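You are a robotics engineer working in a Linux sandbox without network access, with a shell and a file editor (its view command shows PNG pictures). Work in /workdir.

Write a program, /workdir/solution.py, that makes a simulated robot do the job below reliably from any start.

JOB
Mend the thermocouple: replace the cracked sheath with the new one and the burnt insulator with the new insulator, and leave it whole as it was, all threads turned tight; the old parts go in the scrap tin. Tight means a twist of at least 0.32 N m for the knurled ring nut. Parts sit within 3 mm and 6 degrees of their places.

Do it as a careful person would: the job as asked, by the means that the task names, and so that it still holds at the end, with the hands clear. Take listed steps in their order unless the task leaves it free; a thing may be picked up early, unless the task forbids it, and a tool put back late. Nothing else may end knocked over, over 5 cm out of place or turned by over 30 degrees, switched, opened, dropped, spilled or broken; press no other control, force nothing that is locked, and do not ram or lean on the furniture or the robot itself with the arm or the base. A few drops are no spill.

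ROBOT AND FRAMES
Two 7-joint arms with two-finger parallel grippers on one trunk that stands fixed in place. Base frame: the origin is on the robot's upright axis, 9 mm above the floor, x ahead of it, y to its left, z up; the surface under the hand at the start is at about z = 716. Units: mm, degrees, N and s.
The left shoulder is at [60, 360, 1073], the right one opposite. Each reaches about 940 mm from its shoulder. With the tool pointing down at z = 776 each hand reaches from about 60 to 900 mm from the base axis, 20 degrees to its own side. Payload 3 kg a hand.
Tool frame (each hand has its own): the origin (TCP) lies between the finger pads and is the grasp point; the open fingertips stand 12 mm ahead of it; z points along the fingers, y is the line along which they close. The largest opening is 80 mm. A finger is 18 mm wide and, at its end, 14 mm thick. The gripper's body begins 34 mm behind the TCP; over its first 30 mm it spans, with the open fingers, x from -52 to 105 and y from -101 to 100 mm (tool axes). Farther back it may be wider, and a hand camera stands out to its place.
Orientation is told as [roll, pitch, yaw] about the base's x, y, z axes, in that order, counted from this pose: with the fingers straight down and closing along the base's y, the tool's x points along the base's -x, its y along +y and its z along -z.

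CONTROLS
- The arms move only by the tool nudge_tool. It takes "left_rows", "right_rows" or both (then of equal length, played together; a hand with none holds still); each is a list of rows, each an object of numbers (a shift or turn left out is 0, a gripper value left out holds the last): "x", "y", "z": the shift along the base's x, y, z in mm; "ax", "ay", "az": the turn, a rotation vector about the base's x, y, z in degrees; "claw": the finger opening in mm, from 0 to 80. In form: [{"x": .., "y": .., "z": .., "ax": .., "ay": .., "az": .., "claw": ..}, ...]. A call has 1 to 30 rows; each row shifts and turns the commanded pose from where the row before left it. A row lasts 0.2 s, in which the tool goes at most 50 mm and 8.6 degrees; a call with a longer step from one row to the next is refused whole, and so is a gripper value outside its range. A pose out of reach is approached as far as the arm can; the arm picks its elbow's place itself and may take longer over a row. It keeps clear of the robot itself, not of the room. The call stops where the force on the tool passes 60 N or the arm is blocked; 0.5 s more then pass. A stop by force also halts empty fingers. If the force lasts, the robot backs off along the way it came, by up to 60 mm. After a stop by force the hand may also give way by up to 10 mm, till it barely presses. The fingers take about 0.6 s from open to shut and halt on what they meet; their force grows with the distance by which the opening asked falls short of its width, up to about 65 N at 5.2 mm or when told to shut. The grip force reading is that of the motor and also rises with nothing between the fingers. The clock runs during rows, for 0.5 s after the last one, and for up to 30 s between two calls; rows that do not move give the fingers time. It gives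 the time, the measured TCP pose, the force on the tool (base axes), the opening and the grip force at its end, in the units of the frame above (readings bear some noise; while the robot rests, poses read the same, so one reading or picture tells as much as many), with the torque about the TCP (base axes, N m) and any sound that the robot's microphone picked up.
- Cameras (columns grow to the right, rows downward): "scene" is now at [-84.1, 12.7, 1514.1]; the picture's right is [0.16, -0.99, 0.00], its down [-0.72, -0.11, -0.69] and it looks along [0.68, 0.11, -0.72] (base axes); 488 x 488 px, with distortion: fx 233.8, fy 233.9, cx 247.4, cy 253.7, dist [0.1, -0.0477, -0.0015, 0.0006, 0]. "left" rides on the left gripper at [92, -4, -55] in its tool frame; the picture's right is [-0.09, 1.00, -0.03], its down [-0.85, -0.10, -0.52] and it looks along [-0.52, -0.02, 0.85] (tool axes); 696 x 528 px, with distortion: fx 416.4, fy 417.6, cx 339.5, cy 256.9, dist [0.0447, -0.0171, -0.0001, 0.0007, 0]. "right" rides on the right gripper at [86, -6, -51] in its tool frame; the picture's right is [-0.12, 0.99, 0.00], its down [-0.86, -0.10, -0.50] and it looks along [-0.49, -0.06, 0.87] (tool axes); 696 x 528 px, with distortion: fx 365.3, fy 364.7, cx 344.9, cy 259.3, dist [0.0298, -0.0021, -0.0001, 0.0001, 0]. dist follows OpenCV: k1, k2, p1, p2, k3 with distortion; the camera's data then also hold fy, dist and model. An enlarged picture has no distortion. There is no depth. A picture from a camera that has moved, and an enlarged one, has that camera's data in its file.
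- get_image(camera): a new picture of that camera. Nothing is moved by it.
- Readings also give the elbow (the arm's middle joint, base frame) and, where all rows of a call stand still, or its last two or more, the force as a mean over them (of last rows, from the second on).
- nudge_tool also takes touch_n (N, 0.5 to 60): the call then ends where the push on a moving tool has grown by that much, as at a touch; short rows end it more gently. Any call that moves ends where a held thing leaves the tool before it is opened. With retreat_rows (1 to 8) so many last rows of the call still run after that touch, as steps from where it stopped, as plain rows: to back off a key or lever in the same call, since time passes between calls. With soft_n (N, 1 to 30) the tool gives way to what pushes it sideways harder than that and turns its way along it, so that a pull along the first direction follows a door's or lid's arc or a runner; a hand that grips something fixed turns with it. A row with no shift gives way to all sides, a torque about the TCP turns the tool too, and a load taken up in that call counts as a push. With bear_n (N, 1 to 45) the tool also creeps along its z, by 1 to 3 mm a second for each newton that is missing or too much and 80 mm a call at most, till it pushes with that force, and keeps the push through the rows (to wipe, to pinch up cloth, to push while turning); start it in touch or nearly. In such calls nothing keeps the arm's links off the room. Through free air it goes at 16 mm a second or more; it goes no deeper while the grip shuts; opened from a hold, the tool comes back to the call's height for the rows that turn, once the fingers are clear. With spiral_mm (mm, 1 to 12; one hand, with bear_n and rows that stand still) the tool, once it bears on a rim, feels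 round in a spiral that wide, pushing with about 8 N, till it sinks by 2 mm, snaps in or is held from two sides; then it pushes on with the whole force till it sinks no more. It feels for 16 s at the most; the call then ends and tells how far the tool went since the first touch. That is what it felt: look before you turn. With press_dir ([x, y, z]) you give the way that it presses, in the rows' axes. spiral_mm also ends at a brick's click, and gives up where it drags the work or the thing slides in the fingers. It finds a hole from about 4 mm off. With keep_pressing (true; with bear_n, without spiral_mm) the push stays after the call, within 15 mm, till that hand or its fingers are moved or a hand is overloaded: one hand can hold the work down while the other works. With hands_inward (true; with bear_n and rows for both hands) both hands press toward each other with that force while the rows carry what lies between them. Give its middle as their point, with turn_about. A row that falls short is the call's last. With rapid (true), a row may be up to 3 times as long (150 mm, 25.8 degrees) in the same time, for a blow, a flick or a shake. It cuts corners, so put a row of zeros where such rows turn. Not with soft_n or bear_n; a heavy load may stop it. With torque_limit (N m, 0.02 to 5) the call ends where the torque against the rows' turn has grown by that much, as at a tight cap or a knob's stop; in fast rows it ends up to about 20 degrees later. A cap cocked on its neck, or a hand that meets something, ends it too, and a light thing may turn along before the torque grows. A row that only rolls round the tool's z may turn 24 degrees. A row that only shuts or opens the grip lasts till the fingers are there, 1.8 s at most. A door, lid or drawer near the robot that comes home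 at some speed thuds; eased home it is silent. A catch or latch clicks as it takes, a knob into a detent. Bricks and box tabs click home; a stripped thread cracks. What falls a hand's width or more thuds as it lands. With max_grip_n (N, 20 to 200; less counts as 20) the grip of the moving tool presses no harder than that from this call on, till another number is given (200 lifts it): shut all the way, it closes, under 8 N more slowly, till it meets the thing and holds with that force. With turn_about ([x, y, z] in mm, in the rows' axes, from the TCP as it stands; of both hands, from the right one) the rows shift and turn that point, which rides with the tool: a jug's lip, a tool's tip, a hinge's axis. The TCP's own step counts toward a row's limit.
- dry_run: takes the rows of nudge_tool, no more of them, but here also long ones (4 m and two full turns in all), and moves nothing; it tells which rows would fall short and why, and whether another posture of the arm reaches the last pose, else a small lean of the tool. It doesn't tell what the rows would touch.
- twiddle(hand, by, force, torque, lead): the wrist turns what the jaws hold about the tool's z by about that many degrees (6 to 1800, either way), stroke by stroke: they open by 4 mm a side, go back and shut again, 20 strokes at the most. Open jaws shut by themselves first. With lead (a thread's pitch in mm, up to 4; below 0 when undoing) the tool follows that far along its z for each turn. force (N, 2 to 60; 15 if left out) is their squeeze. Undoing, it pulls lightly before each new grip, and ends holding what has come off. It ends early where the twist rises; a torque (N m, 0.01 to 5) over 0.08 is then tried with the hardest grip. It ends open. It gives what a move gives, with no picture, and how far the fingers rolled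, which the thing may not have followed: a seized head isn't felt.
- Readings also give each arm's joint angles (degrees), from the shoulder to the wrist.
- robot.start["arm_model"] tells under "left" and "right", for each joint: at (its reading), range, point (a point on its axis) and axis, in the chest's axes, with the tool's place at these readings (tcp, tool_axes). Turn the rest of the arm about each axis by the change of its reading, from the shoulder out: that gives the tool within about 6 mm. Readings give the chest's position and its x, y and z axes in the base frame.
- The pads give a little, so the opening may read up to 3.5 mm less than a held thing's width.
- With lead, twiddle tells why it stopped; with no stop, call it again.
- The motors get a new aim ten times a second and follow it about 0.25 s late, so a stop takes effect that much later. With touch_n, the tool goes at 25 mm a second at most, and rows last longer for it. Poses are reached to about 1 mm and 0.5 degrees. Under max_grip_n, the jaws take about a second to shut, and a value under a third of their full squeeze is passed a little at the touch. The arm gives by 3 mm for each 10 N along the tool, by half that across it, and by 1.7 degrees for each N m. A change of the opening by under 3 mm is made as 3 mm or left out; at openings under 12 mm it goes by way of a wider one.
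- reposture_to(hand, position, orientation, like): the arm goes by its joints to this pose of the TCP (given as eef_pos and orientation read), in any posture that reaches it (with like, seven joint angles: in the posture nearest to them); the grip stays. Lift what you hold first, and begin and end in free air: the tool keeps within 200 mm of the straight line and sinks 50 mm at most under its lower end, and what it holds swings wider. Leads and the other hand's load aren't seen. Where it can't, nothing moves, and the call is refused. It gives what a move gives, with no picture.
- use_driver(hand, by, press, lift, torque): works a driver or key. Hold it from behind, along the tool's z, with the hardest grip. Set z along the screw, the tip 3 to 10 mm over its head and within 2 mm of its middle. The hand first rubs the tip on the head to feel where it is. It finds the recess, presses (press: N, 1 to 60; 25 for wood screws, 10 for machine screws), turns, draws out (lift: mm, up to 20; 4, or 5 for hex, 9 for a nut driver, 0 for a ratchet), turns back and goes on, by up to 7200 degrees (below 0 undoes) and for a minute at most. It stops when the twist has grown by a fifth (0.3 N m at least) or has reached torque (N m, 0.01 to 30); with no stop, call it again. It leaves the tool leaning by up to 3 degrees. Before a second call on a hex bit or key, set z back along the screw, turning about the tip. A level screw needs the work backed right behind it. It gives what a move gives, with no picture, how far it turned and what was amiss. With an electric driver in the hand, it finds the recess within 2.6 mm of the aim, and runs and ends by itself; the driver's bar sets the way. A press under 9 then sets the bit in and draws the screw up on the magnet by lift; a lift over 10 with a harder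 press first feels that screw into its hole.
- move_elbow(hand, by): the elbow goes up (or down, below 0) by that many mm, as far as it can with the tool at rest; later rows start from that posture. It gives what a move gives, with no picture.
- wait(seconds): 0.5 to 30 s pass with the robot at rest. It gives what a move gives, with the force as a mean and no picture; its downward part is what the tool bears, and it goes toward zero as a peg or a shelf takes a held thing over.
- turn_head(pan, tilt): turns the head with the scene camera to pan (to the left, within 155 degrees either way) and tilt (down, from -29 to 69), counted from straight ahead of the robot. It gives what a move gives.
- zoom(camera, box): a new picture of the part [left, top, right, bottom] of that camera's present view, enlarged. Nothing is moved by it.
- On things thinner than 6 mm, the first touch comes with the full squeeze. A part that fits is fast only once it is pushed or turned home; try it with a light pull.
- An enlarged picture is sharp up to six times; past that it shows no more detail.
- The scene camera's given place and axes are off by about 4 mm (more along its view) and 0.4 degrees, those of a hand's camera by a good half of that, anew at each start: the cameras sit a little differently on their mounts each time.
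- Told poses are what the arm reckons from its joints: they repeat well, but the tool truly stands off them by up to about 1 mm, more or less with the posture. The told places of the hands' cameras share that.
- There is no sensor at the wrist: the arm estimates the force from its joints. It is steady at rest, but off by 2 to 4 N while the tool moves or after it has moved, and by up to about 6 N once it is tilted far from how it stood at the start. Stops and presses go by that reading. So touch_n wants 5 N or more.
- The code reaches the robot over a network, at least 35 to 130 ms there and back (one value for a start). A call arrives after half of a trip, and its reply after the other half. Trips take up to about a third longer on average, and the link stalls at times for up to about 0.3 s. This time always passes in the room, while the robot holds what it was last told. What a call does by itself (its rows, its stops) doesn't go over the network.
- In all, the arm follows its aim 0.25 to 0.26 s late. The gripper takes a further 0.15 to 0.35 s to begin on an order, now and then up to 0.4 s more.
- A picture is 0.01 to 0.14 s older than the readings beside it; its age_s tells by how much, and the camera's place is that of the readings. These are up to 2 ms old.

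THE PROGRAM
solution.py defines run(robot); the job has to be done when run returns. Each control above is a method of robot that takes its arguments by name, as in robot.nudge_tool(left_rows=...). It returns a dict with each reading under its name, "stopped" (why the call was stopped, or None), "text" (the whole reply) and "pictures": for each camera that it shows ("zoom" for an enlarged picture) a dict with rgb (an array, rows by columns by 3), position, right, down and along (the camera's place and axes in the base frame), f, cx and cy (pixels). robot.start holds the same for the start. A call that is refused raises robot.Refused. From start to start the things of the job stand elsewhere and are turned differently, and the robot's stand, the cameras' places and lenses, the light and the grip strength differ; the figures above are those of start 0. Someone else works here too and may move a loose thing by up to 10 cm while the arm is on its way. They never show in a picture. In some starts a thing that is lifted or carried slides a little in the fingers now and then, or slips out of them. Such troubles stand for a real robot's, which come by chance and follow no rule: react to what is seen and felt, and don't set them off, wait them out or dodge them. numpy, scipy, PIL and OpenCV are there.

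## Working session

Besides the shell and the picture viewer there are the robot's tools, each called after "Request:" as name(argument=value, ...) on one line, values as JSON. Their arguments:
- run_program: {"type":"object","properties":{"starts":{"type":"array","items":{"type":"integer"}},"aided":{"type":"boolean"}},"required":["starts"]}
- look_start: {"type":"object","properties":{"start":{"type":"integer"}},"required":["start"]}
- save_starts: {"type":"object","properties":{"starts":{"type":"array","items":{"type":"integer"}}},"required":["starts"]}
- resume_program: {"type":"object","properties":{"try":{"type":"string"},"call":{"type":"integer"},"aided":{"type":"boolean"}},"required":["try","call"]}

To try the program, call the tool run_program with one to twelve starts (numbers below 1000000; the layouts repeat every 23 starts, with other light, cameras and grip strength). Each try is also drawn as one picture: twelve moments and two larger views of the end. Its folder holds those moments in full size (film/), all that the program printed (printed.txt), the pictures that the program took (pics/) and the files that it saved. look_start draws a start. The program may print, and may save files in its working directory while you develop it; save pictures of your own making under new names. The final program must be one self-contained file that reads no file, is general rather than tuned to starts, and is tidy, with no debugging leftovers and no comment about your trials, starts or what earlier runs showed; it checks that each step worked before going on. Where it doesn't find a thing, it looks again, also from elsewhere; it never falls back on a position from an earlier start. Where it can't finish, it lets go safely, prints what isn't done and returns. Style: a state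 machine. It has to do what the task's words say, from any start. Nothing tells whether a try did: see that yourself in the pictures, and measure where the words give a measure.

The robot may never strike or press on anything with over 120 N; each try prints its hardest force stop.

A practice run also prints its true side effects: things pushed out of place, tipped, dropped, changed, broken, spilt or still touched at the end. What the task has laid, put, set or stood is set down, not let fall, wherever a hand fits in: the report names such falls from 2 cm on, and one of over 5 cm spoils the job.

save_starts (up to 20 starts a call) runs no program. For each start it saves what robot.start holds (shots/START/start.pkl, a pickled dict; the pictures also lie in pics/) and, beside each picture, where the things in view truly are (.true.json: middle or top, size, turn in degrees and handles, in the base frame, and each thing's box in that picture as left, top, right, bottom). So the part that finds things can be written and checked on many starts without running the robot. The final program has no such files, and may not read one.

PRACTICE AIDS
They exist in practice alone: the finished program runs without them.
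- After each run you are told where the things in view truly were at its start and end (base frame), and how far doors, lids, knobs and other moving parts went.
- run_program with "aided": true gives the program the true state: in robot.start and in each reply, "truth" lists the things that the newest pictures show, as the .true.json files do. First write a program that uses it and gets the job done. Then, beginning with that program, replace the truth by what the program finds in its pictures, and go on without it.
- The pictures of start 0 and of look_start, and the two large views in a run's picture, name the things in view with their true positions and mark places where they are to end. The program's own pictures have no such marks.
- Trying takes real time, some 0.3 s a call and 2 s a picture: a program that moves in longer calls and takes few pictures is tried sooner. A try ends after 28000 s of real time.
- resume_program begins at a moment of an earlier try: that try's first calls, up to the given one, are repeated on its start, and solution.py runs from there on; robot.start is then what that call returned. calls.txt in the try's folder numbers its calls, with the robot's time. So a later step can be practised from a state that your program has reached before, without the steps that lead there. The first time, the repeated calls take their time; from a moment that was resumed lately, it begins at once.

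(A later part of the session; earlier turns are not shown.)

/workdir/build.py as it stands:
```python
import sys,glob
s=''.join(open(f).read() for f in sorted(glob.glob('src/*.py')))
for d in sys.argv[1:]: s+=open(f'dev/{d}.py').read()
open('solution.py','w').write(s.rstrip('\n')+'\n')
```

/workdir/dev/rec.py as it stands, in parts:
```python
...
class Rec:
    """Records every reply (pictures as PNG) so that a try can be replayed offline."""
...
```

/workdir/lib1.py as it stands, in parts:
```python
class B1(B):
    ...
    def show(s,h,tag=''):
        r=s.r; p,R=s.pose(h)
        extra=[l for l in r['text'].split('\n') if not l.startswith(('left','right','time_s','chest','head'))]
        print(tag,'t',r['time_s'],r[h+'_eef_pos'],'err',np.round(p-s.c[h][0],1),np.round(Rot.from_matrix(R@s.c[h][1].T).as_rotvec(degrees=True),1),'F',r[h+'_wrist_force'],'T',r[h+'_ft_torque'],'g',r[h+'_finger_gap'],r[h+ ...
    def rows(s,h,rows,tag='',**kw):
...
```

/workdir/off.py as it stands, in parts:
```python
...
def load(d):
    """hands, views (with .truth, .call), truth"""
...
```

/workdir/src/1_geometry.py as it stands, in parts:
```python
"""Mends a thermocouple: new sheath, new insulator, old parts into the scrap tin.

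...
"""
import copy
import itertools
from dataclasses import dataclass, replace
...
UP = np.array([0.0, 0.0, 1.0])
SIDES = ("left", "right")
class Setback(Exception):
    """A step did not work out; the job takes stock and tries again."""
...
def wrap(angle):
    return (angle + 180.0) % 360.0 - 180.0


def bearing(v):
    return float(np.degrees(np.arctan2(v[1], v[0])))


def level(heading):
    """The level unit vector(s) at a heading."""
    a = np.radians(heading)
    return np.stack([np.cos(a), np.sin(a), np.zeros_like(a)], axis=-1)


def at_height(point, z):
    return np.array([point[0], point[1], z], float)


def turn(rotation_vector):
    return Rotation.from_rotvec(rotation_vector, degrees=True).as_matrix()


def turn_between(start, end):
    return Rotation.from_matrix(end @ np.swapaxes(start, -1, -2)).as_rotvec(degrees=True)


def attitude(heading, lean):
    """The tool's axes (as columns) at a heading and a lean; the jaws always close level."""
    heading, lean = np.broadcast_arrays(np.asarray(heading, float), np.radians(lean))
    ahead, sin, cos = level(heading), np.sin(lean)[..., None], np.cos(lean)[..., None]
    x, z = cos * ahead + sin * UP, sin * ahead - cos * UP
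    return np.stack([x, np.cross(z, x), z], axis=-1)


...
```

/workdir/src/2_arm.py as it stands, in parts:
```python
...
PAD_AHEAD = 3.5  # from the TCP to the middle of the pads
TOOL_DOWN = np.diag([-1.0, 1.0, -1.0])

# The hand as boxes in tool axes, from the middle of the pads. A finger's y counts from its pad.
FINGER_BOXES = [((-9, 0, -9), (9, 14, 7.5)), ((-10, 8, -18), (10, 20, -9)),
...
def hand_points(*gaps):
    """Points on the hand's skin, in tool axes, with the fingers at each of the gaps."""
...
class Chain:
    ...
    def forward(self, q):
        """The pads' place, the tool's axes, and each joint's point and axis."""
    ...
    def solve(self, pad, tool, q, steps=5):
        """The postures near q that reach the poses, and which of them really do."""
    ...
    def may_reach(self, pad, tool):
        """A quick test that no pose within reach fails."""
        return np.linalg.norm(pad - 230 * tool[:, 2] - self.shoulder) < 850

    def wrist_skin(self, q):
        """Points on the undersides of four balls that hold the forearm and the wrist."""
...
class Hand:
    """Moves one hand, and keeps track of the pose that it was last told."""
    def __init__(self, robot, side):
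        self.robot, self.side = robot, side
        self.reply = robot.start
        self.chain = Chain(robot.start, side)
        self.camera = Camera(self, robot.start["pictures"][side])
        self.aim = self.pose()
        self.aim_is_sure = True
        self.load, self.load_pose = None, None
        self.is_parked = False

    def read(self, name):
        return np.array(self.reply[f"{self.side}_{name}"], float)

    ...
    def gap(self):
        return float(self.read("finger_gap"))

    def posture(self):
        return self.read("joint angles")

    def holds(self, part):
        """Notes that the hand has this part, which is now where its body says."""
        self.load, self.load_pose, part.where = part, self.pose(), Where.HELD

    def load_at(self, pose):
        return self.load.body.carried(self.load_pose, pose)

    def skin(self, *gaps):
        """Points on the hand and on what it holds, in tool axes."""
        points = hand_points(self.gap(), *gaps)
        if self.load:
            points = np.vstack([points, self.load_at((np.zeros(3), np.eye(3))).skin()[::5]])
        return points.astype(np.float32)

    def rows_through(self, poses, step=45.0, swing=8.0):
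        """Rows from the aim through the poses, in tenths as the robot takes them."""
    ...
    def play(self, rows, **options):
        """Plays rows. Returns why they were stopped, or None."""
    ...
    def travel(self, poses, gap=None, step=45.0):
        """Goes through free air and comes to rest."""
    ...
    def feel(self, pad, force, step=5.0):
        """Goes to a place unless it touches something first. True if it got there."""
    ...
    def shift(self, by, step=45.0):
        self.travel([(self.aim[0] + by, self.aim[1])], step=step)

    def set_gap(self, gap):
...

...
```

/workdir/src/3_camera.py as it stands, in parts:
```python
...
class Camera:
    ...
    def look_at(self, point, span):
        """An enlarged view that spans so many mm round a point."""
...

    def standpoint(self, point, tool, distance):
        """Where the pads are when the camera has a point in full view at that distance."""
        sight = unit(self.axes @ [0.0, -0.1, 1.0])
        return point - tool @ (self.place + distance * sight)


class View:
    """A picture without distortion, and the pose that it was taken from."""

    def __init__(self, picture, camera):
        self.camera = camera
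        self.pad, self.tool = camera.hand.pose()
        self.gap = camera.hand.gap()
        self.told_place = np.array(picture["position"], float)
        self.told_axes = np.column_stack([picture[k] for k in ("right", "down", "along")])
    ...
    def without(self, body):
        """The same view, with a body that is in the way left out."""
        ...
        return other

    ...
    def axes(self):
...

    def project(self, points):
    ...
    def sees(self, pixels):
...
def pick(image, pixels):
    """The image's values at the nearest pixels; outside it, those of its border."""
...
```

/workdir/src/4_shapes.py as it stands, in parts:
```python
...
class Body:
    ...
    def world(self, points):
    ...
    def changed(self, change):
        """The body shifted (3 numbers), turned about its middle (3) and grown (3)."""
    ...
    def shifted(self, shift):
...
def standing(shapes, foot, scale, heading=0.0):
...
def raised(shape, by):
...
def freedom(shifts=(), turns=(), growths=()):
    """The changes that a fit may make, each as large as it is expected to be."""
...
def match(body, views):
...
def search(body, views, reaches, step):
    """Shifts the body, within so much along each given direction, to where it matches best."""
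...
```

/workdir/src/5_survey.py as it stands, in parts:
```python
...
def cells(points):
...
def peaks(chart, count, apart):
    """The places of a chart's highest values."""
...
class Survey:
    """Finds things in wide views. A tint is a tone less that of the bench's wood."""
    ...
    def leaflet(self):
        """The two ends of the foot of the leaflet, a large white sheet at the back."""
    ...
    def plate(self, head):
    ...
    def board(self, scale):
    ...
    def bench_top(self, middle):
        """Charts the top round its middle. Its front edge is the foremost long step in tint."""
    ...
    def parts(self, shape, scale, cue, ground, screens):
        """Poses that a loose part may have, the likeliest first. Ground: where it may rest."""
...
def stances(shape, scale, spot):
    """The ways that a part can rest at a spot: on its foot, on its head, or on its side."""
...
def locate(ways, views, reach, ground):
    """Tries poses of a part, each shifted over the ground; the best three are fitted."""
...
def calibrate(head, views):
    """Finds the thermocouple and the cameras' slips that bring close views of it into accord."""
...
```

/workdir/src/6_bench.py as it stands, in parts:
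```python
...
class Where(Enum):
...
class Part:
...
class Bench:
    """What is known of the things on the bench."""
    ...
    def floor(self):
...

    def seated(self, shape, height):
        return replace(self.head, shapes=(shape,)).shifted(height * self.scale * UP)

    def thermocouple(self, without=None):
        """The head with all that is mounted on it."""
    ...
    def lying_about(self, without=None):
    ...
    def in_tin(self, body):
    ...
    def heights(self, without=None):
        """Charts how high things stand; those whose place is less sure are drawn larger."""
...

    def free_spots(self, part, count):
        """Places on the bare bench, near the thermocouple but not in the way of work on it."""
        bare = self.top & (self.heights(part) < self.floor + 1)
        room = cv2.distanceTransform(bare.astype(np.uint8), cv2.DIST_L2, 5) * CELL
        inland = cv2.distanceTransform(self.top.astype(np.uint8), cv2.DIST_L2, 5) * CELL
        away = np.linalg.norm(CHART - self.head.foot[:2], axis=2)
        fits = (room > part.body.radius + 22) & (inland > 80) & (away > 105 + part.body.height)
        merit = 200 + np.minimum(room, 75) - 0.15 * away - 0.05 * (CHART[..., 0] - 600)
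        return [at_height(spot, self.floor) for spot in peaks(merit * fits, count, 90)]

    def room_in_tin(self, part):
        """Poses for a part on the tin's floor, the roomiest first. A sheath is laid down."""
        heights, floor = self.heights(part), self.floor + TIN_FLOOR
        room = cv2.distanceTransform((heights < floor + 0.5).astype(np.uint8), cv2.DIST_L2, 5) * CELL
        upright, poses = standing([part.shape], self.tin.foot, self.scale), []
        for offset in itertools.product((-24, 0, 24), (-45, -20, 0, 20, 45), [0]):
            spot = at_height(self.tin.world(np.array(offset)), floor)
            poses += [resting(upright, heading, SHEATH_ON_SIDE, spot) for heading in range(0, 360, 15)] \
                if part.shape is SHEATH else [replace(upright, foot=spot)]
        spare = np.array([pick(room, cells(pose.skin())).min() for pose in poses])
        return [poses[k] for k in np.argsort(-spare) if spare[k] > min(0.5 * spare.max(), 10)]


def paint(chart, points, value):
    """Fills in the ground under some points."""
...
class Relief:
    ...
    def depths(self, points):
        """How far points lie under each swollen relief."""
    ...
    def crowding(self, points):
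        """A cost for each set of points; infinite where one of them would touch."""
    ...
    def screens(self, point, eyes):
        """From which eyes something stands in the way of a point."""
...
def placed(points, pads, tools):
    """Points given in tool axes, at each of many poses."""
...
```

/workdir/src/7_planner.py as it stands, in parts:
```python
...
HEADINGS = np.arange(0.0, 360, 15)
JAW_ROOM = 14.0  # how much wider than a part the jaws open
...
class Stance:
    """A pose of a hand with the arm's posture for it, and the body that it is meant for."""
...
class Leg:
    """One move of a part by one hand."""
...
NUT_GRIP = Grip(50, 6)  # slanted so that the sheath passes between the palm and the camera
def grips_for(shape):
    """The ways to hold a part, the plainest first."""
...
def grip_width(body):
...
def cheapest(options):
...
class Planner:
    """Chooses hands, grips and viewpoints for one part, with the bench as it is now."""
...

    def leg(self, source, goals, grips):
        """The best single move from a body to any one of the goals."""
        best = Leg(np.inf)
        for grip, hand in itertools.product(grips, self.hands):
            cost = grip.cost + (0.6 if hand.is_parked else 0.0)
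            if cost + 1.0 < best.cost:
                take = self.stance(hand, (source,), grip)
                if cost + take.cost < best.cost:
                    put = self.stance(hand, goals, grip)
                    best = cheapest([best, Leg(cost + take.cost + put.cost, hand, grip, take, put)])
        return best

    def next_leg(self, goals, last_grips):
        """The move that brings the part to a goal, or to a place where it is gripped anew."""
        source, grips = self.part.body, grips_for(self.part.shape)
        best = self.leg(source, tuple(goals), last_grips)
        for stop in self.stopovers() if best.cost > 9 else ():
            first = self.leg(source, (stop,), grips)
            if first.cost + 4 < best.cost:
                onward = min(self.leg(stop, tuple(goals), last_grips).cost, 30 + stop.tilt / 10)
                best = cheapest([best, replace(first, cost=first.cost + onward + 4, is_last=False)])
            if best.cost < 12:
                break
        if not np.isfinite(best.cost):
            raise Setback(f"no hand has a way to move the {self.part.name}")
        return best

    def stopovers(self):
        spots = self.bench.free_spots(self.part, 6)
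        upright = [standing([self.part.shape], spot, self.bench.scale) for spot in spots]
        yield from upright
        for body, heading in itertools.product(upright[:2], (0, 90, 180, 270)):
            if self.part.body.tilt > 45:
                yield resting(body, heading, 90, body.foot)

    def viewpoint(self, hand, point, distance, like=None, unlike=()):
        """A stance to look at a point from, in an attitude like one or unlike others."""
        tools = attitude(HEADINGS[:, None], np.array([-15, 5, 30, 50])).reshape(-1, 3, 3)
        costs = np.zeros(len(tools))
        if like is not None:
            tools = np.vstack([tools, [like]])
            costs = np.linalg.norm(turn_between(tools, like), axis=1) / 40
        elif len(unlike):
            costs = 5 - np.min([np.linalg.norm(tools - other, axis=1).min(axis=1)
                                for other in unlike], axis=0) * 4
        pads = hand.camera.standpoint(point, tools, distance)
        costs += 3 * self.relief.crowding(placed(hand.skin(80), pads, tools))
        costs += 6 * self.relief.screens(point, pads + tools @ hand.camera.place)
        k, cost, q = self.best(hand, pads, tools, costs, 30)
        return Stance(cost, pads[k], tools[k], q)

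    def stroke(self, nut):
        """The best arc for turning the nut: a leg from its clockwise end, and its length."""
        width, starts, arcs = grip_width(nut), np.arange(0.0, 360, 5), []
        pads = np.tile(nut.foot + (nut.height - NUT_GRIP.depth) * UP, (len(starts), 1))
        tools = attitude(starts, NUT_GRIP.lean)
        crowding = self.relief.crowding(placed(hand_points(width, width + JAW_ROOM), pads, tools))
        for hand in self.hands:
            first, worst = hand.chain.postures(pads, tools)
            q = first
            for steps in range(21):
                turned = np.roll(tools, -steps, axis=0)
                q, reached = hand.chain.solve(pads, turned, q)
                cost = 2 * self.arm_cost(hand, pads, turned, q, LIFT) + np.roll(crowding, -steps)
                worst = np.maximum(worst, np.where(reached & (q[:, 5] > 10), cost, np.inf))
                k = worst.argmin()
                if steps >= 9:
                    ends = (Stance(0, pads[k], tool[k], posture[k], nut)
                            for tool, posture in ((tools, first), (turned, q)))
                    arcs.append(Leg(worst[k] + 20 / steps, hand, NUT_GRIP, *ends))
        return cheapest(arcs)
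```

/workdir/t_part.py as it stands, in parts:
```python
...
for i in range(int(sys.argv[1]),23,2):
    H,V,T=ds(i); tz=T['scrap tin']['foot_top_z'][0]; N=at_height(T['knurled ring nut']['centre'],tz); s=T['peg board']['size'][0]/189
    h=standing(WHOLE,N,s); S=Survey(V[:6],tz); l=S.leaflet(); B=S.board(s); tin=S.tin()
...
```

```bash
cd /workdir && python - <<'EOF'
s=open('src/2_arm.py').read()
s=s.replace("pad - 230 * tool[:, 2] - self.shoulder) < 850","pad - 210 * tool[:, 2] - self.shoulder) < 810")
s=s.replace('''    def holds(self, part):
        """Notes that the hand has this part, which is now where its body says."""
        self.load, self.load_pose, part.where = part, self.pose(), Where.HELD
''','''    def holds(self, part, body):
        """Notes that the hand has this part, and where the part is now."""
        self.load, self.load_pose = part, self.pose()
        part.where, part.body = Where.HELD, body

    def grips(self, body):
        """Whether the jaws stand as they do on that body."""
        return -4.0 < self.gap() - grip_width(body) < 1.5
''')
s=s.replace("        self.load, self.load_pose = None, None\n","        self.load = self.load_pose = self.grip = None\n")
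open('src/2_arm.py','w').write(s)
s=open('src/3_camera.py').read()
a=s.index('    def standpoint'); b=s.index('class View')
s=s[:a]+'''    def standpoint(self, point, tool, distance):
        """Where the pads are when the camera sees a point at that distance, past any load."""
        hand, slant = self.hand, np.radians(29)
        if hand.load:
            x, _, z = (hand.load_at(AT_ORIGIN).skin() - self.place).T
            slant = np.clip(np.arctan2(-x, z).min() - np.radians(12), np.radians(17), slant)
        sight = np.multiply.outer(distance, [-np.sin(slant), 0, np.cos(slant)])
        return point - (tool @ (self.place + sight)[..., None])[..., 0]


'''+s[b:]
open('src/3_camera.py','w').write(s)
s=open('src/2_arm.py').read()
s=s.replace("self.load_at((np.zeros(3), np.eye(3)))","self.load_at(AT_ORIGIN)").replace("TOOL_DOWN = np.diag([-1.0, 1.0, -1.0])\n","TOOL_DOWN = np.diag([-1.0, 1.0, -1.0])\nAT_ORIGIN = np.zeros(3), np.eye(3)\n")
open('src/2_arm.py','w').write(s)
s=open('src/7_planner.py').read()
a=s.index('    def leg(self'); b=s.index('    def stopovers')
s=s[:a]+'''    def leg(self, source, goals, grips, hands):
        """The best single move from a body to any one of the goals."""
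        best = Leg(np.inf)
        for grip, hand in itertools.product(grips, hands):
            cost = grip.cost + (0.6 if hand.is_parked else 0.0)
            if cost + 1.0 < best.cost:
                take = self.stance(hand, (source,), grip)
                if cost + take.cost < best.cost:
                    put = self.stance(hand, tuple(goals), grip)
                    best = cheapest([best, Leg(cost + take.cost + put.cost, hand, grip, take, put)])
        return best

    def next_leg(self, goals, last_grips=None, last_hands=None):
        """The move that brings the part to a goal, or to a place where it is gripped anew."""
        source, grips = self.part.body, grips_for(self.part.shape)
        last = goals, last_grips or grips, last_hands or self.hands
        best = self.leg(source, *last)
        for stop in self.stopovers() if best.cost > 10 else ():
            first = self.leg(source, [stop], grips, self.hands)
            if first.cost + 4 < best.cost:
                onward = min(self.leg(stop, *last).cost, 30 + stop.tilt / 10)
                best = cheapest([best, replace(first, cost=first.cost + onward + 4, is_last=False)])
            if best.cost < 14:
                break
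        if not np.isfinite(best.cost):
            raise Setback(f"no hand has a way to move the {self.part.name}")
        return best

'''+s[b:]
a=s.index('    def viewpoint'); b=s.index('    def stroke')
s=s[:a]+'''    def viewpoint(self, hand, point, distance, like=None, unlike=()):
        """A stance to look at a point from, in an attitude like one or unlike some others."""
        tools = attitude(HEADINGS[:, None], np.array([-15, 5, 30, 50])).reshape(-1, 3, 3)
        costs = np.zeros(len(tools))
        if len(unlike):
            apart = [np.linalg.norm(tools - other, axis=1).mean(axis=1) for other in unlike]
            costs = 8 - 4 * np.min(apart, axis=0)
        elif like is not None:
            tools = np.vstack([tools, [like]])
            costs = np.sqrt(np.linalg.norm(turn_between(tools, like), axis=1) / 10)
        farther = np.repeat([0, 35, 90], len(tools))
        tools, costs = np.vstack([tools] * 3), np.tile(costs, 3) + farther / 50
        pads = hand.camera.standpoint(point, tools, distance + farther)
        costs += 5 * self.relief.crowding(placed(hand.skin(), pads, tools))
        costs += 6 * self.relief.screens(point, pads + tools @ hand.camera.place)
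        k, cost, q = self.best(hand, pads, tools, costs, 30)
        return Stance(cost, pads[k], tools[k], q)

    def route(self, hand, pad, tool, q):
        """Poses that lead a hand, evenly in its joints and over all things, to above a pose."""
        q = hand.chain.solve(pad[None], tool[None], q[None])[0][0]
        count = int(np.abs(q - hand.posture()).max()) + 2
        postures = np.linspace(hand.posture(), q, count)
        pads, tools, _, _ = hand.chain.forward(postures)
        pads += np.linspace(hand.aim[0] - pads[0], pad - pads[-1], count)
        tools[0], tools[-1] = hand.aim[1], tool
        skin = np.hstack([placed(hand.skin(), pads, tools), hand.chain.wrist_skin(postures)])
        cruise = (pads[:, 2] + self.relief.depths(skin)[..., -1].max(axis=1)).max()
        pads[:, 2] = np.maximum(pads[:, 2], cruise)
        rows = np.cumsum(np.maximum(np.linalg.norm(np.diff(pads, axis=0), axis=1) / 32,
                                    np.linalg.norm(turn_between(tools[:-1], tools[1:]), axis=1) / 6.5))
        kept = [0, 0, *np.flatnonzero(np.diff(np.floor(rows))) + 1, -1, -1]
        return list(zip(pads[kept], tools[kept]))

'''+s[b:]
open('src/7_planner.py','w').write(s)
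EOF
cat > src/8_worker.py <<'EOF'


# ----------------------------------------------------------------------------- handling

BENCH_HEIGHT = 720.0  # roughly; the cameras measure it
SURVEY_HEIGHT = 1110.0


class Worker:
    """The two hands at the bench: looks at parts, takes them, sets them down and mounts them."""

    def __init__(self, robot):
        self.hands = [Hand(robot, side) for side in SIDES]
        self.bench = None

    def planner(self, part=None):
        return Planner(self.bench, self.hands, part)

    # Getting about

    def bring(self, hand, stance, over=0.0, gap=None):
        """Brings a hand to a stance, or so far over it, with the other hand out of the way."""
        for other in self.hands:
            if other is not hand:
                self.park(other)
        self.go(hand, stance.pad + over * UP, stance.tool, stance.q, gap)

    def go(self, hand, pad, tool, q=None, gap=None):
        hand.is_parked = False
        if q is None:
            q = hand.chain.postures(pad[None], tool[None])[0][0]
        route = self.planner(hand.load).route(hand, pad, tool, q) if self.bench else []
        hand.travel(route + [(pad, tool)])
        if gap is not None and abs(gap - hand.gap()) > 2:
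            hand.set_gap(gap)

    def park(self, hand):
        if not hand.is_parked:
            out = -hand.chain.inward
            self.go(hand, np.array([390, 550 * out, SURVEY_HEIGHT]), attitude(180 + 30 * out, 0))
            hand.is_parked = True

    # Looking

    def sweep(self, ahead=570.0, lean=5.0):
        """Wide views of the whole bench, three from each hand."""
        views = []
        for hand, other in (self.hands[::-1], self.hands):
            self.park(other)
            for aside in (480, 280, 80) if hand.is_parked else (80, 280, 480):
                pad = np.array([ahead, -hand.chain.inward * aside, SURVEY_HEIGHT])
                self.go(hand, pad, attitude(180, lean), gap=80)
                views.append(hand.camera.look())
        return views

    def look(self, hand, point, span, distance, part=None, **attitudes):
        """Goes to see a point, which may be a part's, and returns an enlarged view of it."""
        stance = self.planner(part or hand.load).viewpoint(hand, point, distance, **attitudes)
        if not np.isfinite(stance.cost):
            raise Setback(f"the {hand.side} hand finds nowhere to look from")
        self.bring(hand, stance, gap=None if hand.load else 60)
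        view = hand.camera.look_at(point, span)
        return view.without(hand.load_at(hand.pose())) if hand.load else view

    def sight_thermocouple(self, hand, like, without=None):
        """The thermocouple as this hand sees it in about that attitude, and the view."""
        body = self.bench.thermocouple(without)
        view = self.look(hand, body.foot + 85 * UP, 170, 190, like=like)
        seen, _ = search(body, [view], 6 * FLAT, 0.8)
        seen = fit(seen, [view], freedom(2 * np.eye(3)))
        if match(seen, [view]) < 0.3:
            raise Setback("the thermocouple is not clear in the view")
        return seen, view

    def sight_seat(self, hand, part, like):
        """How far over its seat a part is on the thermocouple; None if it is not there."""
        head, view = self.sight_thermocouple(hand, like, without=part)
        seat = self.bench.seated(part).shifted(head.foot - self.bench.head.foot)
        whole = replace(head, shapes=(*head.shapes, raised(part.shape, part.seat)))
        ways = [replace(whole, shapes=(*head.shapes, raised(part.shape, part.seat + rise)))
                for rise in np.arange(-2.0, 12, 0.5)]
        scores = [match(way, [view]) for way in ways]
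        rise = -2.0 + 0.5 * np.argmax(scores)
        seen, _ = search(seat.shifted(rise * UP), [view], 2.5 * FLAT, 0.6)
        seen = fit(seen, [view], freedom(np.diag([1, 1, 0.5])), 1)
        return rise if match(seen, [view]) > 0.42 else None

    def sight_load(self, hand):
        """Measures how the part sits in the jaws now."""
        expected, (x, y, z) = hand.load_at(hand.pose()), hand.pose()[1].T
        view = hand.camera.look_at(expected.middle, 50 + expected.height)
        ways = [search(expected.changed(np.pad(tilt * y, 3)), [view], [9 * x, 9 * z, 3 * y], 1.0)
                for tilt in (0, -5, 5, -11, 11)]
        changes = freedom([3 * x, 1.5 * y, 3 * z], [0.7 * x, 3 * y, 0.7 * z])
        fits = [fit(way, [view], changes) for way in (expected, max(ways, key=lambda w: w[1])[0])]
        scores = np.array([match(body, [view]) for body in fits])
        if scores.max() < 0.3:
            raise Setback(f"the {hand.load.name} is not clear in the jaws")
        hand.holds(hand.load, fits[int(scores[1] > scores[0] + 0.02)])

    def sight_loose(self, hand, part, like):
        """Measures where a loose part is, from a second side if need be."""
        ground, tried = self.bench.ground(), []
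        for _ in range(2):
            body = part.body
            view = self.look(hand, body.middle, 70 + body.height, 215, part, like=like, unlike=tried)
            spot = at_height(body.middle, pick(ground, cells(body.middle)))
            for ways in ([body], stances(part.shape, self.bench.scale, spot)):
                seen = max(locate(ways, [view], 14, ground), key=lambda way: match(way, [view]))
                if match(seen, [view]) > (0.55 if len(ways) == 1 else 0.45):
                    part.body = seen
                    return
            tried.append(hand.aim[1])
        part.where = Where.LOST
        raise Setback(f"the {part.name} is not where it was")

    # Handling

    def fetch(self, part, goals, grips=None, hands=None):
        """Takes a part in a grip that suits a goal; on the way it may be set down and regripped."""
        for _ in range(4):
            leg = self.planner(part).next_leg(goals, grips, hands)
            if part.where is Where.MOUNTED:
                seen, _ = self.sight_thermocouple(leg.hand, leg.take.tool)
                part.body = self.bench.seated(part).shifted(at_height(seen.foot - self.bench.head.foot, 0))
            else:
                self.sight_loose(leg.hand, part, leg.take.tool)
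            leg = self.planner(part).next_leg(goals, grips, hands)
            self.take(part, leg)
            self.lift(leg.hand)
            if leg.is_last:
                return leg
            self.set_down(leg.hand, leg.put)
        raise Setback(f"the {part.name} gets no nearer to its place")

    def take(self, part, leg):
        """Comes down round a part and shuts the jaws on it."""
        hand, stance = leg.hand, leg.take
        under = self.bench.thermocouple() if part.where is Where.MOUNTED else stance.body
        over = under.skin()[:, 2].max() + 25 - stance.pad[2]
        self.bring(hand, stance, over, gap=grip_width(stance.body) + JAW_ROOM)
        if part.where is not Where.MOUNTED:
            view = hand.camera.look_at(stance.body.middle, 40 + stance.body.height)
            if view.sees(view.project(stance.body.middle)) \
                    and search(stance.body, [view], 4 * FLAT, 0.8)[1] < 0.25:
                raise Setback(f"the {part.name} has moved")
        if not hand.feel(stance.pad, 8):
            if hand.aim[0][2] > stance.pad[2] + 3:
                raise Setback(f"the fingers met something on the way to the {part.name}")
            hand.shift(0.8 * UP)
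        hand.set_gap(0)
        if not hand.grips(stance.body):
            hand.set_gap(grip_width(stance.body) + JAW_ROOM)
            raise Setback(f"the jaws missed the {part.name}")
        hand.grip = leg.grip
        hand.holds(part, stance.body)

    def lift(self, hand):
        """Draws the held part straight up, off the thermocouple if it is on it."""
        body, head = hand.load.body, self.bench.thermocouple()
        on_it = np.linalg.norm((body.foot - head.foot)[:2]) < 10
        rise = head.foot[2] + head.height + 6 - body.foot[2] if on_it else 10.0
        if not hand.feel(hand.aim[0] + rise * UP, 45) or not hand.grips(body):
            raise Setback(f"the {hand.load.name} did not come up")

    def pose_for(self, hand, goal):
        """The aim that brings the held part to a goal."""
        body, (pad, tool) = hand.load_at(hand.pose()), hand.aim
        sine = np.cross(body.axes[:, 2], goal.axes[:, 2])
        spin = turn(np.degrees(np.arcsin(sine @ tool[:, 1])) * tool[:, 1])
        point, place = (body.foot, goal.foot) if goal.tilt < 25 else (body.middle, goal.middle)
        return place + spin @ (pad - point), spin @ tool

    def set_down(self, hand, stance):
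        """Lowers the held part until it rests, and lets go."""
        self.bring(hand, stance, 45)
        self.sight_load(hand)
        pad, tool = self.pose_for(hand, stance.body)
        hand.travel([(pad + 35 * UP, tool)])
        if hand.feel(pad + 5 * UP, 8):
            hand.feel(pad - 6 * UP, 6, step=1.5)
        if hand.aim[0][2] > pad[2] + 6 or not hand.grips(stance.body):
            raise Setback(f"the {hand.load.name} met something on its way down")
        self.release(hand)

    def release(self, hand, where=None):
        part, body = hand.load, hand.load_at(hand.pose())
        hand.set_gap(grip_width(body) + JAW_ROOM)
        part.body, hand.load = body, None
        part.where = where or (Where.SCRAPPED if self.bench.in_tin(body) else Where.LOOSE)
        hand.shift(20 * UP, step=10)

    def put_aside(self, hand):
        """Sets the held part down on a free spot."""
        part = hand.load
        stance = self.planner(part).stance(hand, self.bench.free_spots(part, 8), hand.grip)
        if not np.isfinite(stance.cost):
            raise Setback(f"there is no room for the {part.name}")
        self.set_down(hand, stance)

    def scrap(self, part):
        """Lays a part into the tin, after a look at where the tin is now."""
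        bench = self.bench
        leg = self.fetch(part, bench.room_in_tin(part))
        view = self.look(leg.hand, bench.tin.middle, 400, 300, like=leg.put.tool)
        tin = fit(search(bench.tin, [view], 8 * FLAT, 1.5)[0], [view], ON_BENCH)
        if match(tin, [view]) < 0.4:
            tin = Survey([view], bench.floor).tin()
        if not tin:
            raise Setback("the tin is not where it was")
        bench.tin = tin
        stance = self.planner(part).stance(leg.hand, bench.room_in_tin(part), leg.grip)
        if not np.isfinite(stance.cost):
            raise Setback(f"the {part.name} cannot be laid into the tin in this grip")
        self.set_down(leg.hand, stance)

    def thread_on(self, hand, stance):
        """Lowers the held part over the thermocouple till it rests; how far over its seat?"""
        part = hand.load
        head, view = self.sight_thermocouple(hand, stance.tool)
        self.sight_load(hand)
        tip = head
        if part.shape is NUT:
            tip = replace(head, shapes=(raised(SHEATH, SEAT),))
            tip = fit(search(tip, [view], 3 * FLAT, 0.6)[0], [view], freedom(2 * FLAT), 1)
        seat = self.bench.seated(part).shifted(head.foot - self.bench.head.foot)
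        seat = replace(seat, foot=at_height(seat.foot, self.bench.seated(part).foot[2]))
        over = self.bench.floor + head.height - seat.foot[2]
        self.bring(hand, stance, over + 26)
        pad, tool = self.pose_for(hand, seat)
        entry = pad + at_height(tip.foot - head.foot, 0)
        hand.travel([(entry + (over + 20) * UP, tool), (entry + (over + 6) * UP, tool)])
        if hand.feel(entry + 15 * UP, 10) and hand.feel(pad + 9 * UP, 10, step=3):
            hand.feel(pad - 5 * UP, 7, step=1.5)
        if not hand.grips(seat):
            raise Setback(f"the {part.name} left the jaws")
        return hand.aim[0][2] - pad[2]

    def mount(self, part):
        """Puts an insulator or the sheath onto its seat, and sees that it is there."""
        steepest = 45 if part.shape is SHEATH else 95
        grips = [grip for grip in grips_for(part.shape) if -30 < grip.lean < steepest]
        leg = self.fetch(part, [self.bench.seated(part)], grips)
        for _ in range(3):
            if self.thread_on(leg.hand, leg.put) < 4:
                break
            self.lift(leg.hand)
        else:
            raise Setback(f"the {part.name} does not go down to its seat")
        self.release(leg.hand, Where.MOUNTED)
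        rise = self.sight_seat(leg.hand, part, leg.put.tool)
        if rise is None:
            part.where = Where.LOST
            raise Setback(f"the {part.name} is not on its seat")


class Thread:
    """Turns the ring nut stroke by stroke, following its thread."""
    PITCH = 1.0
    SEATING_TWIST = 0.65  # N m; well over what counts as tight, as the reading is rough

    def __init__(self, arc, nut):
        self.hand, self.nut, self.foot = arc.hand, nut, nut.body.foot.copy()
        self.first = bearing(arc.take.tool[:, 0])
        self.last = self.first + (bearing(arc.put.tool[:, 0]) - self.first) % 360

    def heading(self, tool):
        return self.first + wrap(bearing(tool[:, 0]) - self.first)

    def regrip(self, heading):
        """Opens the jaws, goes round the nut to a heading, and shuts them again."""
        hand, body = self.hand, self.nut.body
        hand.load, self.nut.where = None, Where.MOUNTED
        pose = self.foot + (body.height - NUT_GRIP.depth) * UP, attitude(heading, NUT_GRIP.lean)
        hand.set_gap(grip_width(body) + 10)
        if not hand.aim_is_sure:
            hand.travel([])
        if hand.play(hand.rows_through([pose], swing=17) + [{}, {"claw": 0.0}], rapid=True):
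            raise Setback("the hand met something on its way round the nut")
        if not hand.grips(body):
            raise Setback("the jaws missed the nut")
        self.centre()

    def centre(self):
        """The nut draws the shut jaws to its true axis; the next grips are aimed there."""
        (pad, tool), across = self.hand.pose(), self.hand.aim[1][:, 1]
        self.foot += 0.6 * ((pad - self.foot) @ across) * at_height(across, 0)

    def stroke(self, heading, swing=8.0, **options):
        """Turns the nut to a heading of the hand. Returns the angle, and why it ended early."""
        hand, (pad, tool) = self.hand, self.hand.aim
        start = self.heading(tool)
        angles = np.linspace(0, heading - start, int(abs(heading - start) / (0.95 * swing)) + 2)[1:]
        poses = [(self.foot + turn(a * UP) @ (pad - self.foot) + self.PITCH * a / 360 * UP,
                  turn(a * UP) @ tool) for a in angles]
        stopped = hand.play(hand.rows_through(poses), **options)
        turned = self.heading(hand.pose()[1]) - start
        self.foot[2] += self.PITCH * turned / 360
        self.centre()
        return turned, stopped

    def comes_off(self):
        """Tries the nut with a light pull."""
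        hand = self.hand
        (pad, tool), before = hand.aim, hand.pose()[0][2]
        hand.play(hand.rows_through([(pad + 4 * UP, tool)], step=2))
        rise = hand.pose()[0][2] - before
        if rise > 3 and hand.grips(self.nut.body):
            hand.holds(self.nut, replace(self.nut.body, foot=self.foot + rise * UP))
            return True
        hand.play(hand.rows_through([(pad, tool)]))
        return False
EOF
cat > src/9_job.py <<'EOF'


# ----------------------------------------------------------------------------- the job

class State(Enum):
    SURVEY = "finding the thermocouple, the tin and the things round them"
    FIND_PARTS = "finding the new parts"
    CLEAR_WAY = "making room for the hand round the nut"
    UNDO_NUT = "taking the ring nut off"
    SCRAP_SHEATH = "putting the cracked sheath into the tin"
    READ_STACK = "finding the burnt insulator"
    UNSTACK = "taking off the insulators above the burnt one"
    SCRAP_INSULATOR = "putting the burnt insulator into the tin"
    RESTACK = "threading on the new insulator and those above it"
    FIT_SHEATH = "putting on the new sheath"
    FIT_NUT = "putting the ring nut back"
    TIGHTEN = "turning the ring nut tight"
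    VERIFY = "checking the work"
    RECOVER = "taking stock after a setback"
    DONE = "done"
    GIVE_UP = "giving up"


class Job:
    """The state machine. Each state has the method of its name, which returns the next state."""
    SETBACKS_PER_STATE = 7

    def __init__(self, robot):
        self.robot, self.worker = robot, Worker(robot)
        self.state = self.interrupted = State.SURVEY
        self.setbacks = collections.Counter()
        self.nut = Part("ring nut", NUT, brass, Where.MOUNTED, seat=NUT_HOME)
        self.old_sheath = Part("cracked sheath", SHEATH, brown, Where.MOUNTED)
        self.new_sheath = Part("new sheath", SHEATH, white, Where.LOST)
        self.new_insulator = Part("new insulator", INSULATOR, white, Where.LOST)
        self.burnt, self.above_burnt = None, []
        self.wide_views, self.thread = [], None
        self.undone = 0.0  # how far the nut is turned back from where it was

    @property
    def bench(self):
        return self.worker.bench

    def run(self):
        while self.state not in (State.DONE, State.GIVE_UP):
            try:
                self.state = getattr(self, self.state.name.lower())()
            except (Setback, self.robot.Refused) as trouble:
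                print(f"Setback while {self.state.value}: {trouble}")
                if self.state is not State.RECOVER:
                    self.interrupted = self.state
                self.setbacks[self.interrupted] += 1
                hopeless = self.setbacks[self.interrupted] > self.SETBACKS_PER_STATE
                self.state = State.GIVE_UP if hopeless else State.RECOVER
        self.finish()

    def survey(self):
        worker, tries = self.worker, self.setbacks[State.SURVEY]
        views = worker.sweep(ahead=570 + 60 * ((tries + 1) % 3 - 1))
        head = Survey(views, BENCH_HEIGHT).thermocouple()
        if not head:
            raise Setback("the thermocouple is not to be seen")
        survey = Survey(views, head.foot[2])
        worker.bench = Bench(head, survey.bench_top(head.foot), survey.leaflet())
        self.bench.parts = [self.nut, self.old_sheath, self.new_sheath, self.new_insulator]
        head = calibrate(head, self.views_round(head, views))
        survey = Survey(views, head.foot[2])
        bench = self.bench
        bench.head = replace(head, shapes=bench.head.shapes)
        bench.plate, bench.board, bench.tin = survey.plate(head), survey.board(bench.scale), survey.tin()
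        if not bench.tin:
            raise Setback("the tin is not to be seen")
        for part in (self.nut, self.old_sheath):
            part.body = bench.seated(part)
        self.wide_views = views
        return State.FIND_PARTS

    def views_round(self, head, wide_views):
        """Close views of the thermocouple by both hands; the nearer also adds wide views."""
        far, near = sorted(self.worker.hands,
                           key=lambda hand: -np.linalg.norm(hand.chain.shoulder - head.foot))
        views = []
        for hand, count in ((far, 2), (near, 4)):
            tools = []
            with contextlib.suppress(Setback):
                for _ in range(count):
                    views.append(self.worker.look(hand, head.middle, 180, 260,
                                                  like=attitude(180, -15), unlike=tools))
                    tools.append(hand.aim[1])
                    if hand is near and len(tools) > 1:
                        wide_views.append(hand.camera.look())
        return views

    def find_parts(self):
        self.find_lost(self.wide_views)
        return State.CLEAR_WAY

    def find_lost(self, views):
        """Finds every part whose place is unknown, with more views if these don't show it."""
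        for part in self.bench.parts:
            for ahead, lean, least in ((570, 5, 0.2), (690, 20, 0.2), (500, -5, 0.13)):
                if part.where is Where.LOST:
                    if not views or ahead != 570:
                        views = views + self.worker.sweep(ahead, lean)
                    self.bench.find(part, Survey(views, self.bench.floor), least)

    def clear_way(self):
        for part in self.bench.parts:
            if part.where is Where.LOOSE and part is not self.nut \
                    and np.linalg.norm((part.body.middle - self.bench.head.foot)[:2]) < 170:
                nut = self.bench.seated(self.nut)
                if self.worker.planner().stroke(nut).cost > self.worker.planner(part).stroke(nut).cost + 3:
                    self.worker.move_aside(part)
        return State.UNDO_NUT

    def arc(self):
        arc = self.worker.planner().stroke(self.bench.seated(self.nut))
        if not np.isfinite(arc.cost):
            raise Setback("no hand has room to turn the nut")
        return arc

    def undo_nut(self):
        if self.nut.where is Where.MOUNTED:
            arc = self.arc()
            self.worker.take(self.nut, arc)
            thread = Thread(arc, self.nut)
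            while True:
                turned, stopped = thread.stroke(thread.last)
                self.undone += turned
                if stopped or self.undone > 360 * (12 + 2 * self.setbacks[self.state]):
                    thread.let_go()
                    raise Setback("the nut does not come undone")
                if self.undone > 360 * 4 and thread.comes_off():
                    break
                thread.regrip(thread.first)
            self.worker.lift(arc.hand)
            self.worker.put_aside(arc.hand)
        return State.SCRAP_SHEATH

    def scrap_sheath(self):
        if self.old_sheath.where is not Where.SCRAPPED:
            self.worker.scrap(self.old_sheath)
        return State.READ_STACK

    def read_stack(self):
        """The burnt insulator is the dark one of the three."""
        stack = [part for part in self.bench.parts
                 if part.shape is INSULATOR and part.where is Where.MOUNTED]
        hand = self.worker.nearest_hand()
        heading = bearing(hand.chain.shoulder - self.bench.head.foot) + 30 * self.setbacks[self.state]
        head, view = self.worker.sight_thermocouple(hand, attitude(heading, -15))
        facing = INSULATOR.radius * level(bearing(view.place() - head.foot) + np.arange(-40, 41, 10))
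        tones = np.array([np.median([pick(view.tone, view.project(head.world(facing + (part.seat + z) * UP)))
                                     for z in range(6, 17, 2)]) for part in stack])
        if np.sort(tones)[1] - tones.min() < 0.3:
            raise Setback("no insulator is clearly the burnt one")
        self.burnt, *self.above_burnt = stack[tones.argmin():]
        self.burnt.name, self.burnt.cue = "burnt insulator", black
        self.new_insulator.seat = self.burnt.seat
        return State.UNSTACK

    def unstack(self):
        for part in reversed(self.above_burnt):
            if part.where is Where.MOUNTED:
                self.worker.move_aside(part)
        return State.SCRAP_INSULATOR

    def scrap_insulator(self):
        if self.burnt.where is not Where.SCRAPPED:
            self.worker.scrap(self.burnt)
        return State.RESTACK

    def restack(self):
        for part in (self.new_insulator, *self.above_burnt):
            if part.where is not Where.MOUNTED:
                self.worker.mount(part)
        return State.FIT_SHEATH

    def fit_sheath(self):
        if self.new_sheath.where is not Where.MOUNTED:
            self.worker.mount(self.new_sheath)
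        return State.FIT_NUT

    def fit_nut(self):
        arc = self.arc()
        if self.nut.where is Where.MOUNTED:
            self.worker.take(self.nut, replace(arc, take=arc.put))
        else:
            self.worker.fetch(self.nut, [arc.put.body], [NUT_GRIP], [arc.hand])
            if self.worker.thread_on(arc.hand, arc.put) > 9:
                raise Setback("the nut does not go down to its thread")
            arc.hand.holds(self.nut, arc.hand.load_at(arc.hand.pose()))
        self.thread = Thread(arc, self.nut)
        return State.TIGHTEN

    def tighten(self):
        thread = self.thread
        while self.undone > -360 * 3:
            turned, stopped = thread.stroke(thread.first, torque_limit=Thread.SEATING_TWIST)
            self.undone += turned
            thread.regrip(thread.last)
            if stopped:
                turned, stopped = thread.stroke(thread.last - 30, 2.0, torque_limit=Thread.SEATING_TWIST)
                self.undone += turned
                if stopped:
                    thread.let_go()
                    return State.VERIFY
        raise Setback("the nut does not get tight")

    def verify(self):
        hand = self.thread.hand
        rise = self.worker.sight_seat(hand, self.nut, attitude(bearing(hand.chain.shoulder - self.bench.head.foot), -15))
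        print("rise", rise, self.undone)
        return State.DONE

    def recover(self):
        return State.GIVE_UP

    def finish(self):
        for hand in self.worker.hands:
            self.worker.park(hand)


def run(robot):
    Job(robot).run()
EOF
python - <<'EOF'
def sub(f,*pairs):
    s=open(f).read()
    for a,b in zip(pairs[::2],pairs[1::2]):
        assert a in s,(f,a); s=s.replace(a,b)
    open(f,'w').write(s)
open('/workdir/ed.py','w').write('''def sub(f,*pairs):
    import glob
    f=glob.glob('/workdir/src/%s_*.py'%f)[0] if isinstance(f,int) else f
    s=open(f).read()
    for a,b in zip(pairs[::2],pairs[1::2]):
        if isinstance(a,tuple):
            i=s.index(a[0]); j=s.index(a[1],i+1) if a[1] else len(s); s=s[:i]+b+s[j:]
        else:
            assert a in s,(f,a); s=s.replace(a,b)
    open(f,'w').write(s)
''')
from ed import sub
sub(1,"import copy\n","import collections\nimport contextlib\nimport copy\n")
sub(6,'''    def seated(self, shape, height):
        return replace(self.head, shapes=(shape,)).shifted(height * self.scale * UP)''','''    def seated(self, part):
        return replace(self.head, shapes=(part.shape,)).shifted(part.seat * self.scale * UP)''',
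'''        return [at_height(spot, self.floor) for spot in peaks(merit * fits, count, 90)]''','''        return tuple(standing([part.shape], at_height(spot, self.floor), self.scale)
                     for spot in peaks(merit * fits, count, 90))''',
'"""Places on the bare bench, near the thermocouple but not in the way of work on it."""','"""Poses for a part on the bare bench, near the thermocouple but not in the way."""',
"        return [poses[k] for k in np.argsort(-spare) if spare[k] > min(0.5 * spare.max(), 10)]","        return tuple(itertools.compress(poses, spare > min(0.5 * spare.max(), 12)))",
'tin\'s floor, the roomiest first. A','tin\'s floor, clear of what is in it. A',
'''    def free_spots(''','''    def find(self, part, survey, least_score):
        """Looks for a lost part in wide views, away from the things whose places are known."""
        others = [body.changed(np.pad([0.2, 0.2, 0.03], (6, 0))) for body in self.lying_about()]
        ground = np.where(self.top & (self.heights() < self.floor + 40), self.ground(), np.inf)
        for body in others:
            paint(ground, body.skin(), np.inf)
        found = survey.parts(part.shape, self.scale, part.cue, ground, [self.thermocouple(), *others])
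        for body, score in found:
            if score > least_score and np.isfinite(pick(ground, cells(body.middle))):
                part.body, part.where = body, Where.SCRAPPED if self.in_tin(body) else Where.LOOSE
                return

    def free_spots(''')
sub(7,('        spots = self.bench.free_spots','        yield from'),"        upright = self.bench.free_spots(self.part, 6)\n",
"        crowding = self.relief.crowding(placed(hand_points(width, width + JAW_ROOM), pads, tools))\n        for hand","        crowding = self.relief.crowding(placed(hand_points(width + JAW_ROOM), pads, tools))\n        for hand")
sub(8,'''    def scrap(self''','''    def move_aside(self, part):
        leg = self.fetch(part, self.bench.free_spots(part, 5))
        self.set_down(leg.hand, leg.put)

    def scrap(self''',
'''    # Getting about
''','''    def nearest_hand(self):
        return min(self.hands, key=lambda hand: np.linalg.norm(hand.chain.shoulder - self.bench.head.foot))

    # Getting about
''',
'''        hand, body = self.hand, self.nut.body
        hand.load, self.nut.where = None, Where.MOUNTED
''','''        hand, body = self.hand, self.nut.body
''','''        hand.set_gap(grip_width(body) + 10)
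        if not hand.aim_is_sure:
            hand.travel([])
''','''        self.let_go()
''','''    def regrip(self''','''    def let_go(self):
        self.hand.load, self.nut.where = None, Where.MOUNTED
        self.hand.set_gap(grip_width(self.nut.body) + 10)
        if not self.hand.aim_is_sure:
            self.hand.travel([])

    def regrip(self''',"body, head = hand.load.body, self.bench.thermocouple()","body, head = hand.load_at(hand.pose()), self.bench.thermocouple()")
sub(9,"[self.nut, self.old_sheath, self.new_sheath, self.new_insulator]","[*self.stack, self.old_sheath, self.nut, self.new_sheath, self.new_insulator]",
"        self.burnt, self.above_burnt = None, []\n",'''        self.stack = [Part("sound insulator", INSULATOR, white, Where.MOUNTED,
                           seat=SEAT + k * INSULATOR.height) for k in range(3)]
        self.burnt, self.above_burnt = None, []
''',"for part in (self.nut, self.old_sheath):","for part in (*self.stack, self.old_sheath, self.nut):",
('        stack = [part for','        hand = self.worker.nearest'),"","for part in stack]","for part in self.stack]","= stack[tones","= self.stack[tones")
EOF
cat > dev/log.py <<'EOF'

import sys, os
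np.set_printoptions(precision=1, suppress=True, linewidth=250)
def _fmt(x):
    if isinstance(x, Body): return 'B(%s tilt %.1f@%.0f)' % (x.foot, x.tilt, bearing(x.axes[:, 2]))
    if isinstance(x, Part): return '<%s %s>' % (x.name, x.where.name)
    if isinstance(x, Hand): return x.side
    if isinstance(x, Stance): return 'S(%.1f)' % x.cost if x.q is None else 'S(%.1f %s %s q%s)' % (x.cost, x.pad.round(), _fmt(x.tool), x.q.round())
    if isinstance(x, Leg): return 'Leg(%.1f %s %s %s -> %s %s)' % (x.cost, _fmt(x.hand), x.grip and (x.grip.lean, x.grip.depth, x.grip.offset), _fmt(x.take), _fmt(x.put), x.is_last)
    if isinstance(x, View): return 'view'
    if isinstance(x, np.ndarray) and x.shape == (3, 3):
        h = bearing(x[:, 1]) + 90; return 'h%.0f/l%.1f' % (wrap(h), np.degrees(np.arctan2(x[:, 2] @ level(h), -x[2, 2])))
    if isinstance(x, (tuple, list)): return '(%d items)' % len(x) if len(x) > 3 else '(' + ', '.join(map(_fmt, x)) + ')'
    if isinstance(x, (float, np.floating)): return '%.2f' % x
    return str(x)[:90]
_M = []
def _instrument(robot, log):
    g = globals(); m0 = g['match']
    def m(b, v):
        r = m0(b, v); _M.append(r); return r
    g['match'] = m
    def wrapm(cls, name, extra=None):
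        f = getattr(cls, name)
        def w(self, *a, **k):
            t = time.process_time(); n0 = len(_M); r = 'RAISED'
            try:
                r = f(self, *a, **k); return r
            finally:
                try: e = extra(self, *a) if extra else ''
                except Exception as ex: e = repr(ex)
                log('  #%d %s(%s) -> %s %s m%s %.1fs' % (robot.n, name, ', '.join(_fmt(x) for x in a if not isinstance(x, (Leg, Stance))), _fmt(r), e, ['%.2f' % x for x in _M[n0:][-4:]], time.process_time() - t))
        setattr(cls, name, w)
    def rel(self, hand, *a):
        b = hand.load_at(AT_ORIGIN); return 'in tool: top %s axis lean %.1f y %.1f' % (b.foot + b.height * b.axes[:, 2], np.degrees(np.arctan2(b.axes[0, 2], -b.axes[2, 2])), np.degrees(b.axes[1, 2]))
    def st(h): return 'gap %.1f F%s T%s err%s q%s' % (h.gap(), h.read('wrist_force'), h.read('ft_torque').round(2).tolist(), h.pose()[0] - h.aim[0], h.posture().round())
    for n in ('next_leg', 'stroke'): wrapm(Planner, n)
    for n in ('sight_thermocouple', 'sight_seat'): wrapm(Worker, n)
    wrapm(Worker, 'sight_loose', lambda s, h, p, *a: _fmt(p.body)); wrapm(Worker, 'sight_load', rel)
    wrapm(Worker, 'take', lambda s, p, l: st(l.hand)); wrapm(Worker, 'thread_on', lambda s, h, *a: st(h))
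    wrapm(Worker, 'set_down', lambda s, h, t: 'goal %s dz %.1f' % (_fmt(t.body), h.aim[0][2] - 20 - t.pad[2]))
    wrapm(Bench, 'find', lambda s, p, *a: _fmt(p.body))
    for n in ('stroke', 'comes_off'): wrapm(Thread, n, lambda s, *a: '%s %s' % (s.foot, st(s.hand)))
_run = run
def run(robot):
    out = sys.stdout; sys.stdout = f = open('log.txt', 'w', buffering=1); robot = Rec(robot)
    _instrument(robot, print)
    for s in State:
        if hasattr(Job, s.name.lower()):
            def w(self, _f=getattr(Job, s.name.lower()), _s=s):
                print('== %s #%d t=%.0f cpu=%.0f' % (_s.name, robot.n, robot.last.get('time_s', -1), time.process_time()))
                return _f(self)
            setattr(Job, s.name.lower(), w)
    job = Job(robot)
    try: job.run()
    except Exception: traceback.print_exc(file=f)
    print('END', job.state.name, {k.name: v for k, v in job.setbacks.items()}, 'cpu %.0f' % time.process_time())
    print(job.state.name, sum(job.setbacks.values()), file=out)
EOF
python build.py rec log && python -c "import solution"
```

```text
(no output)
```

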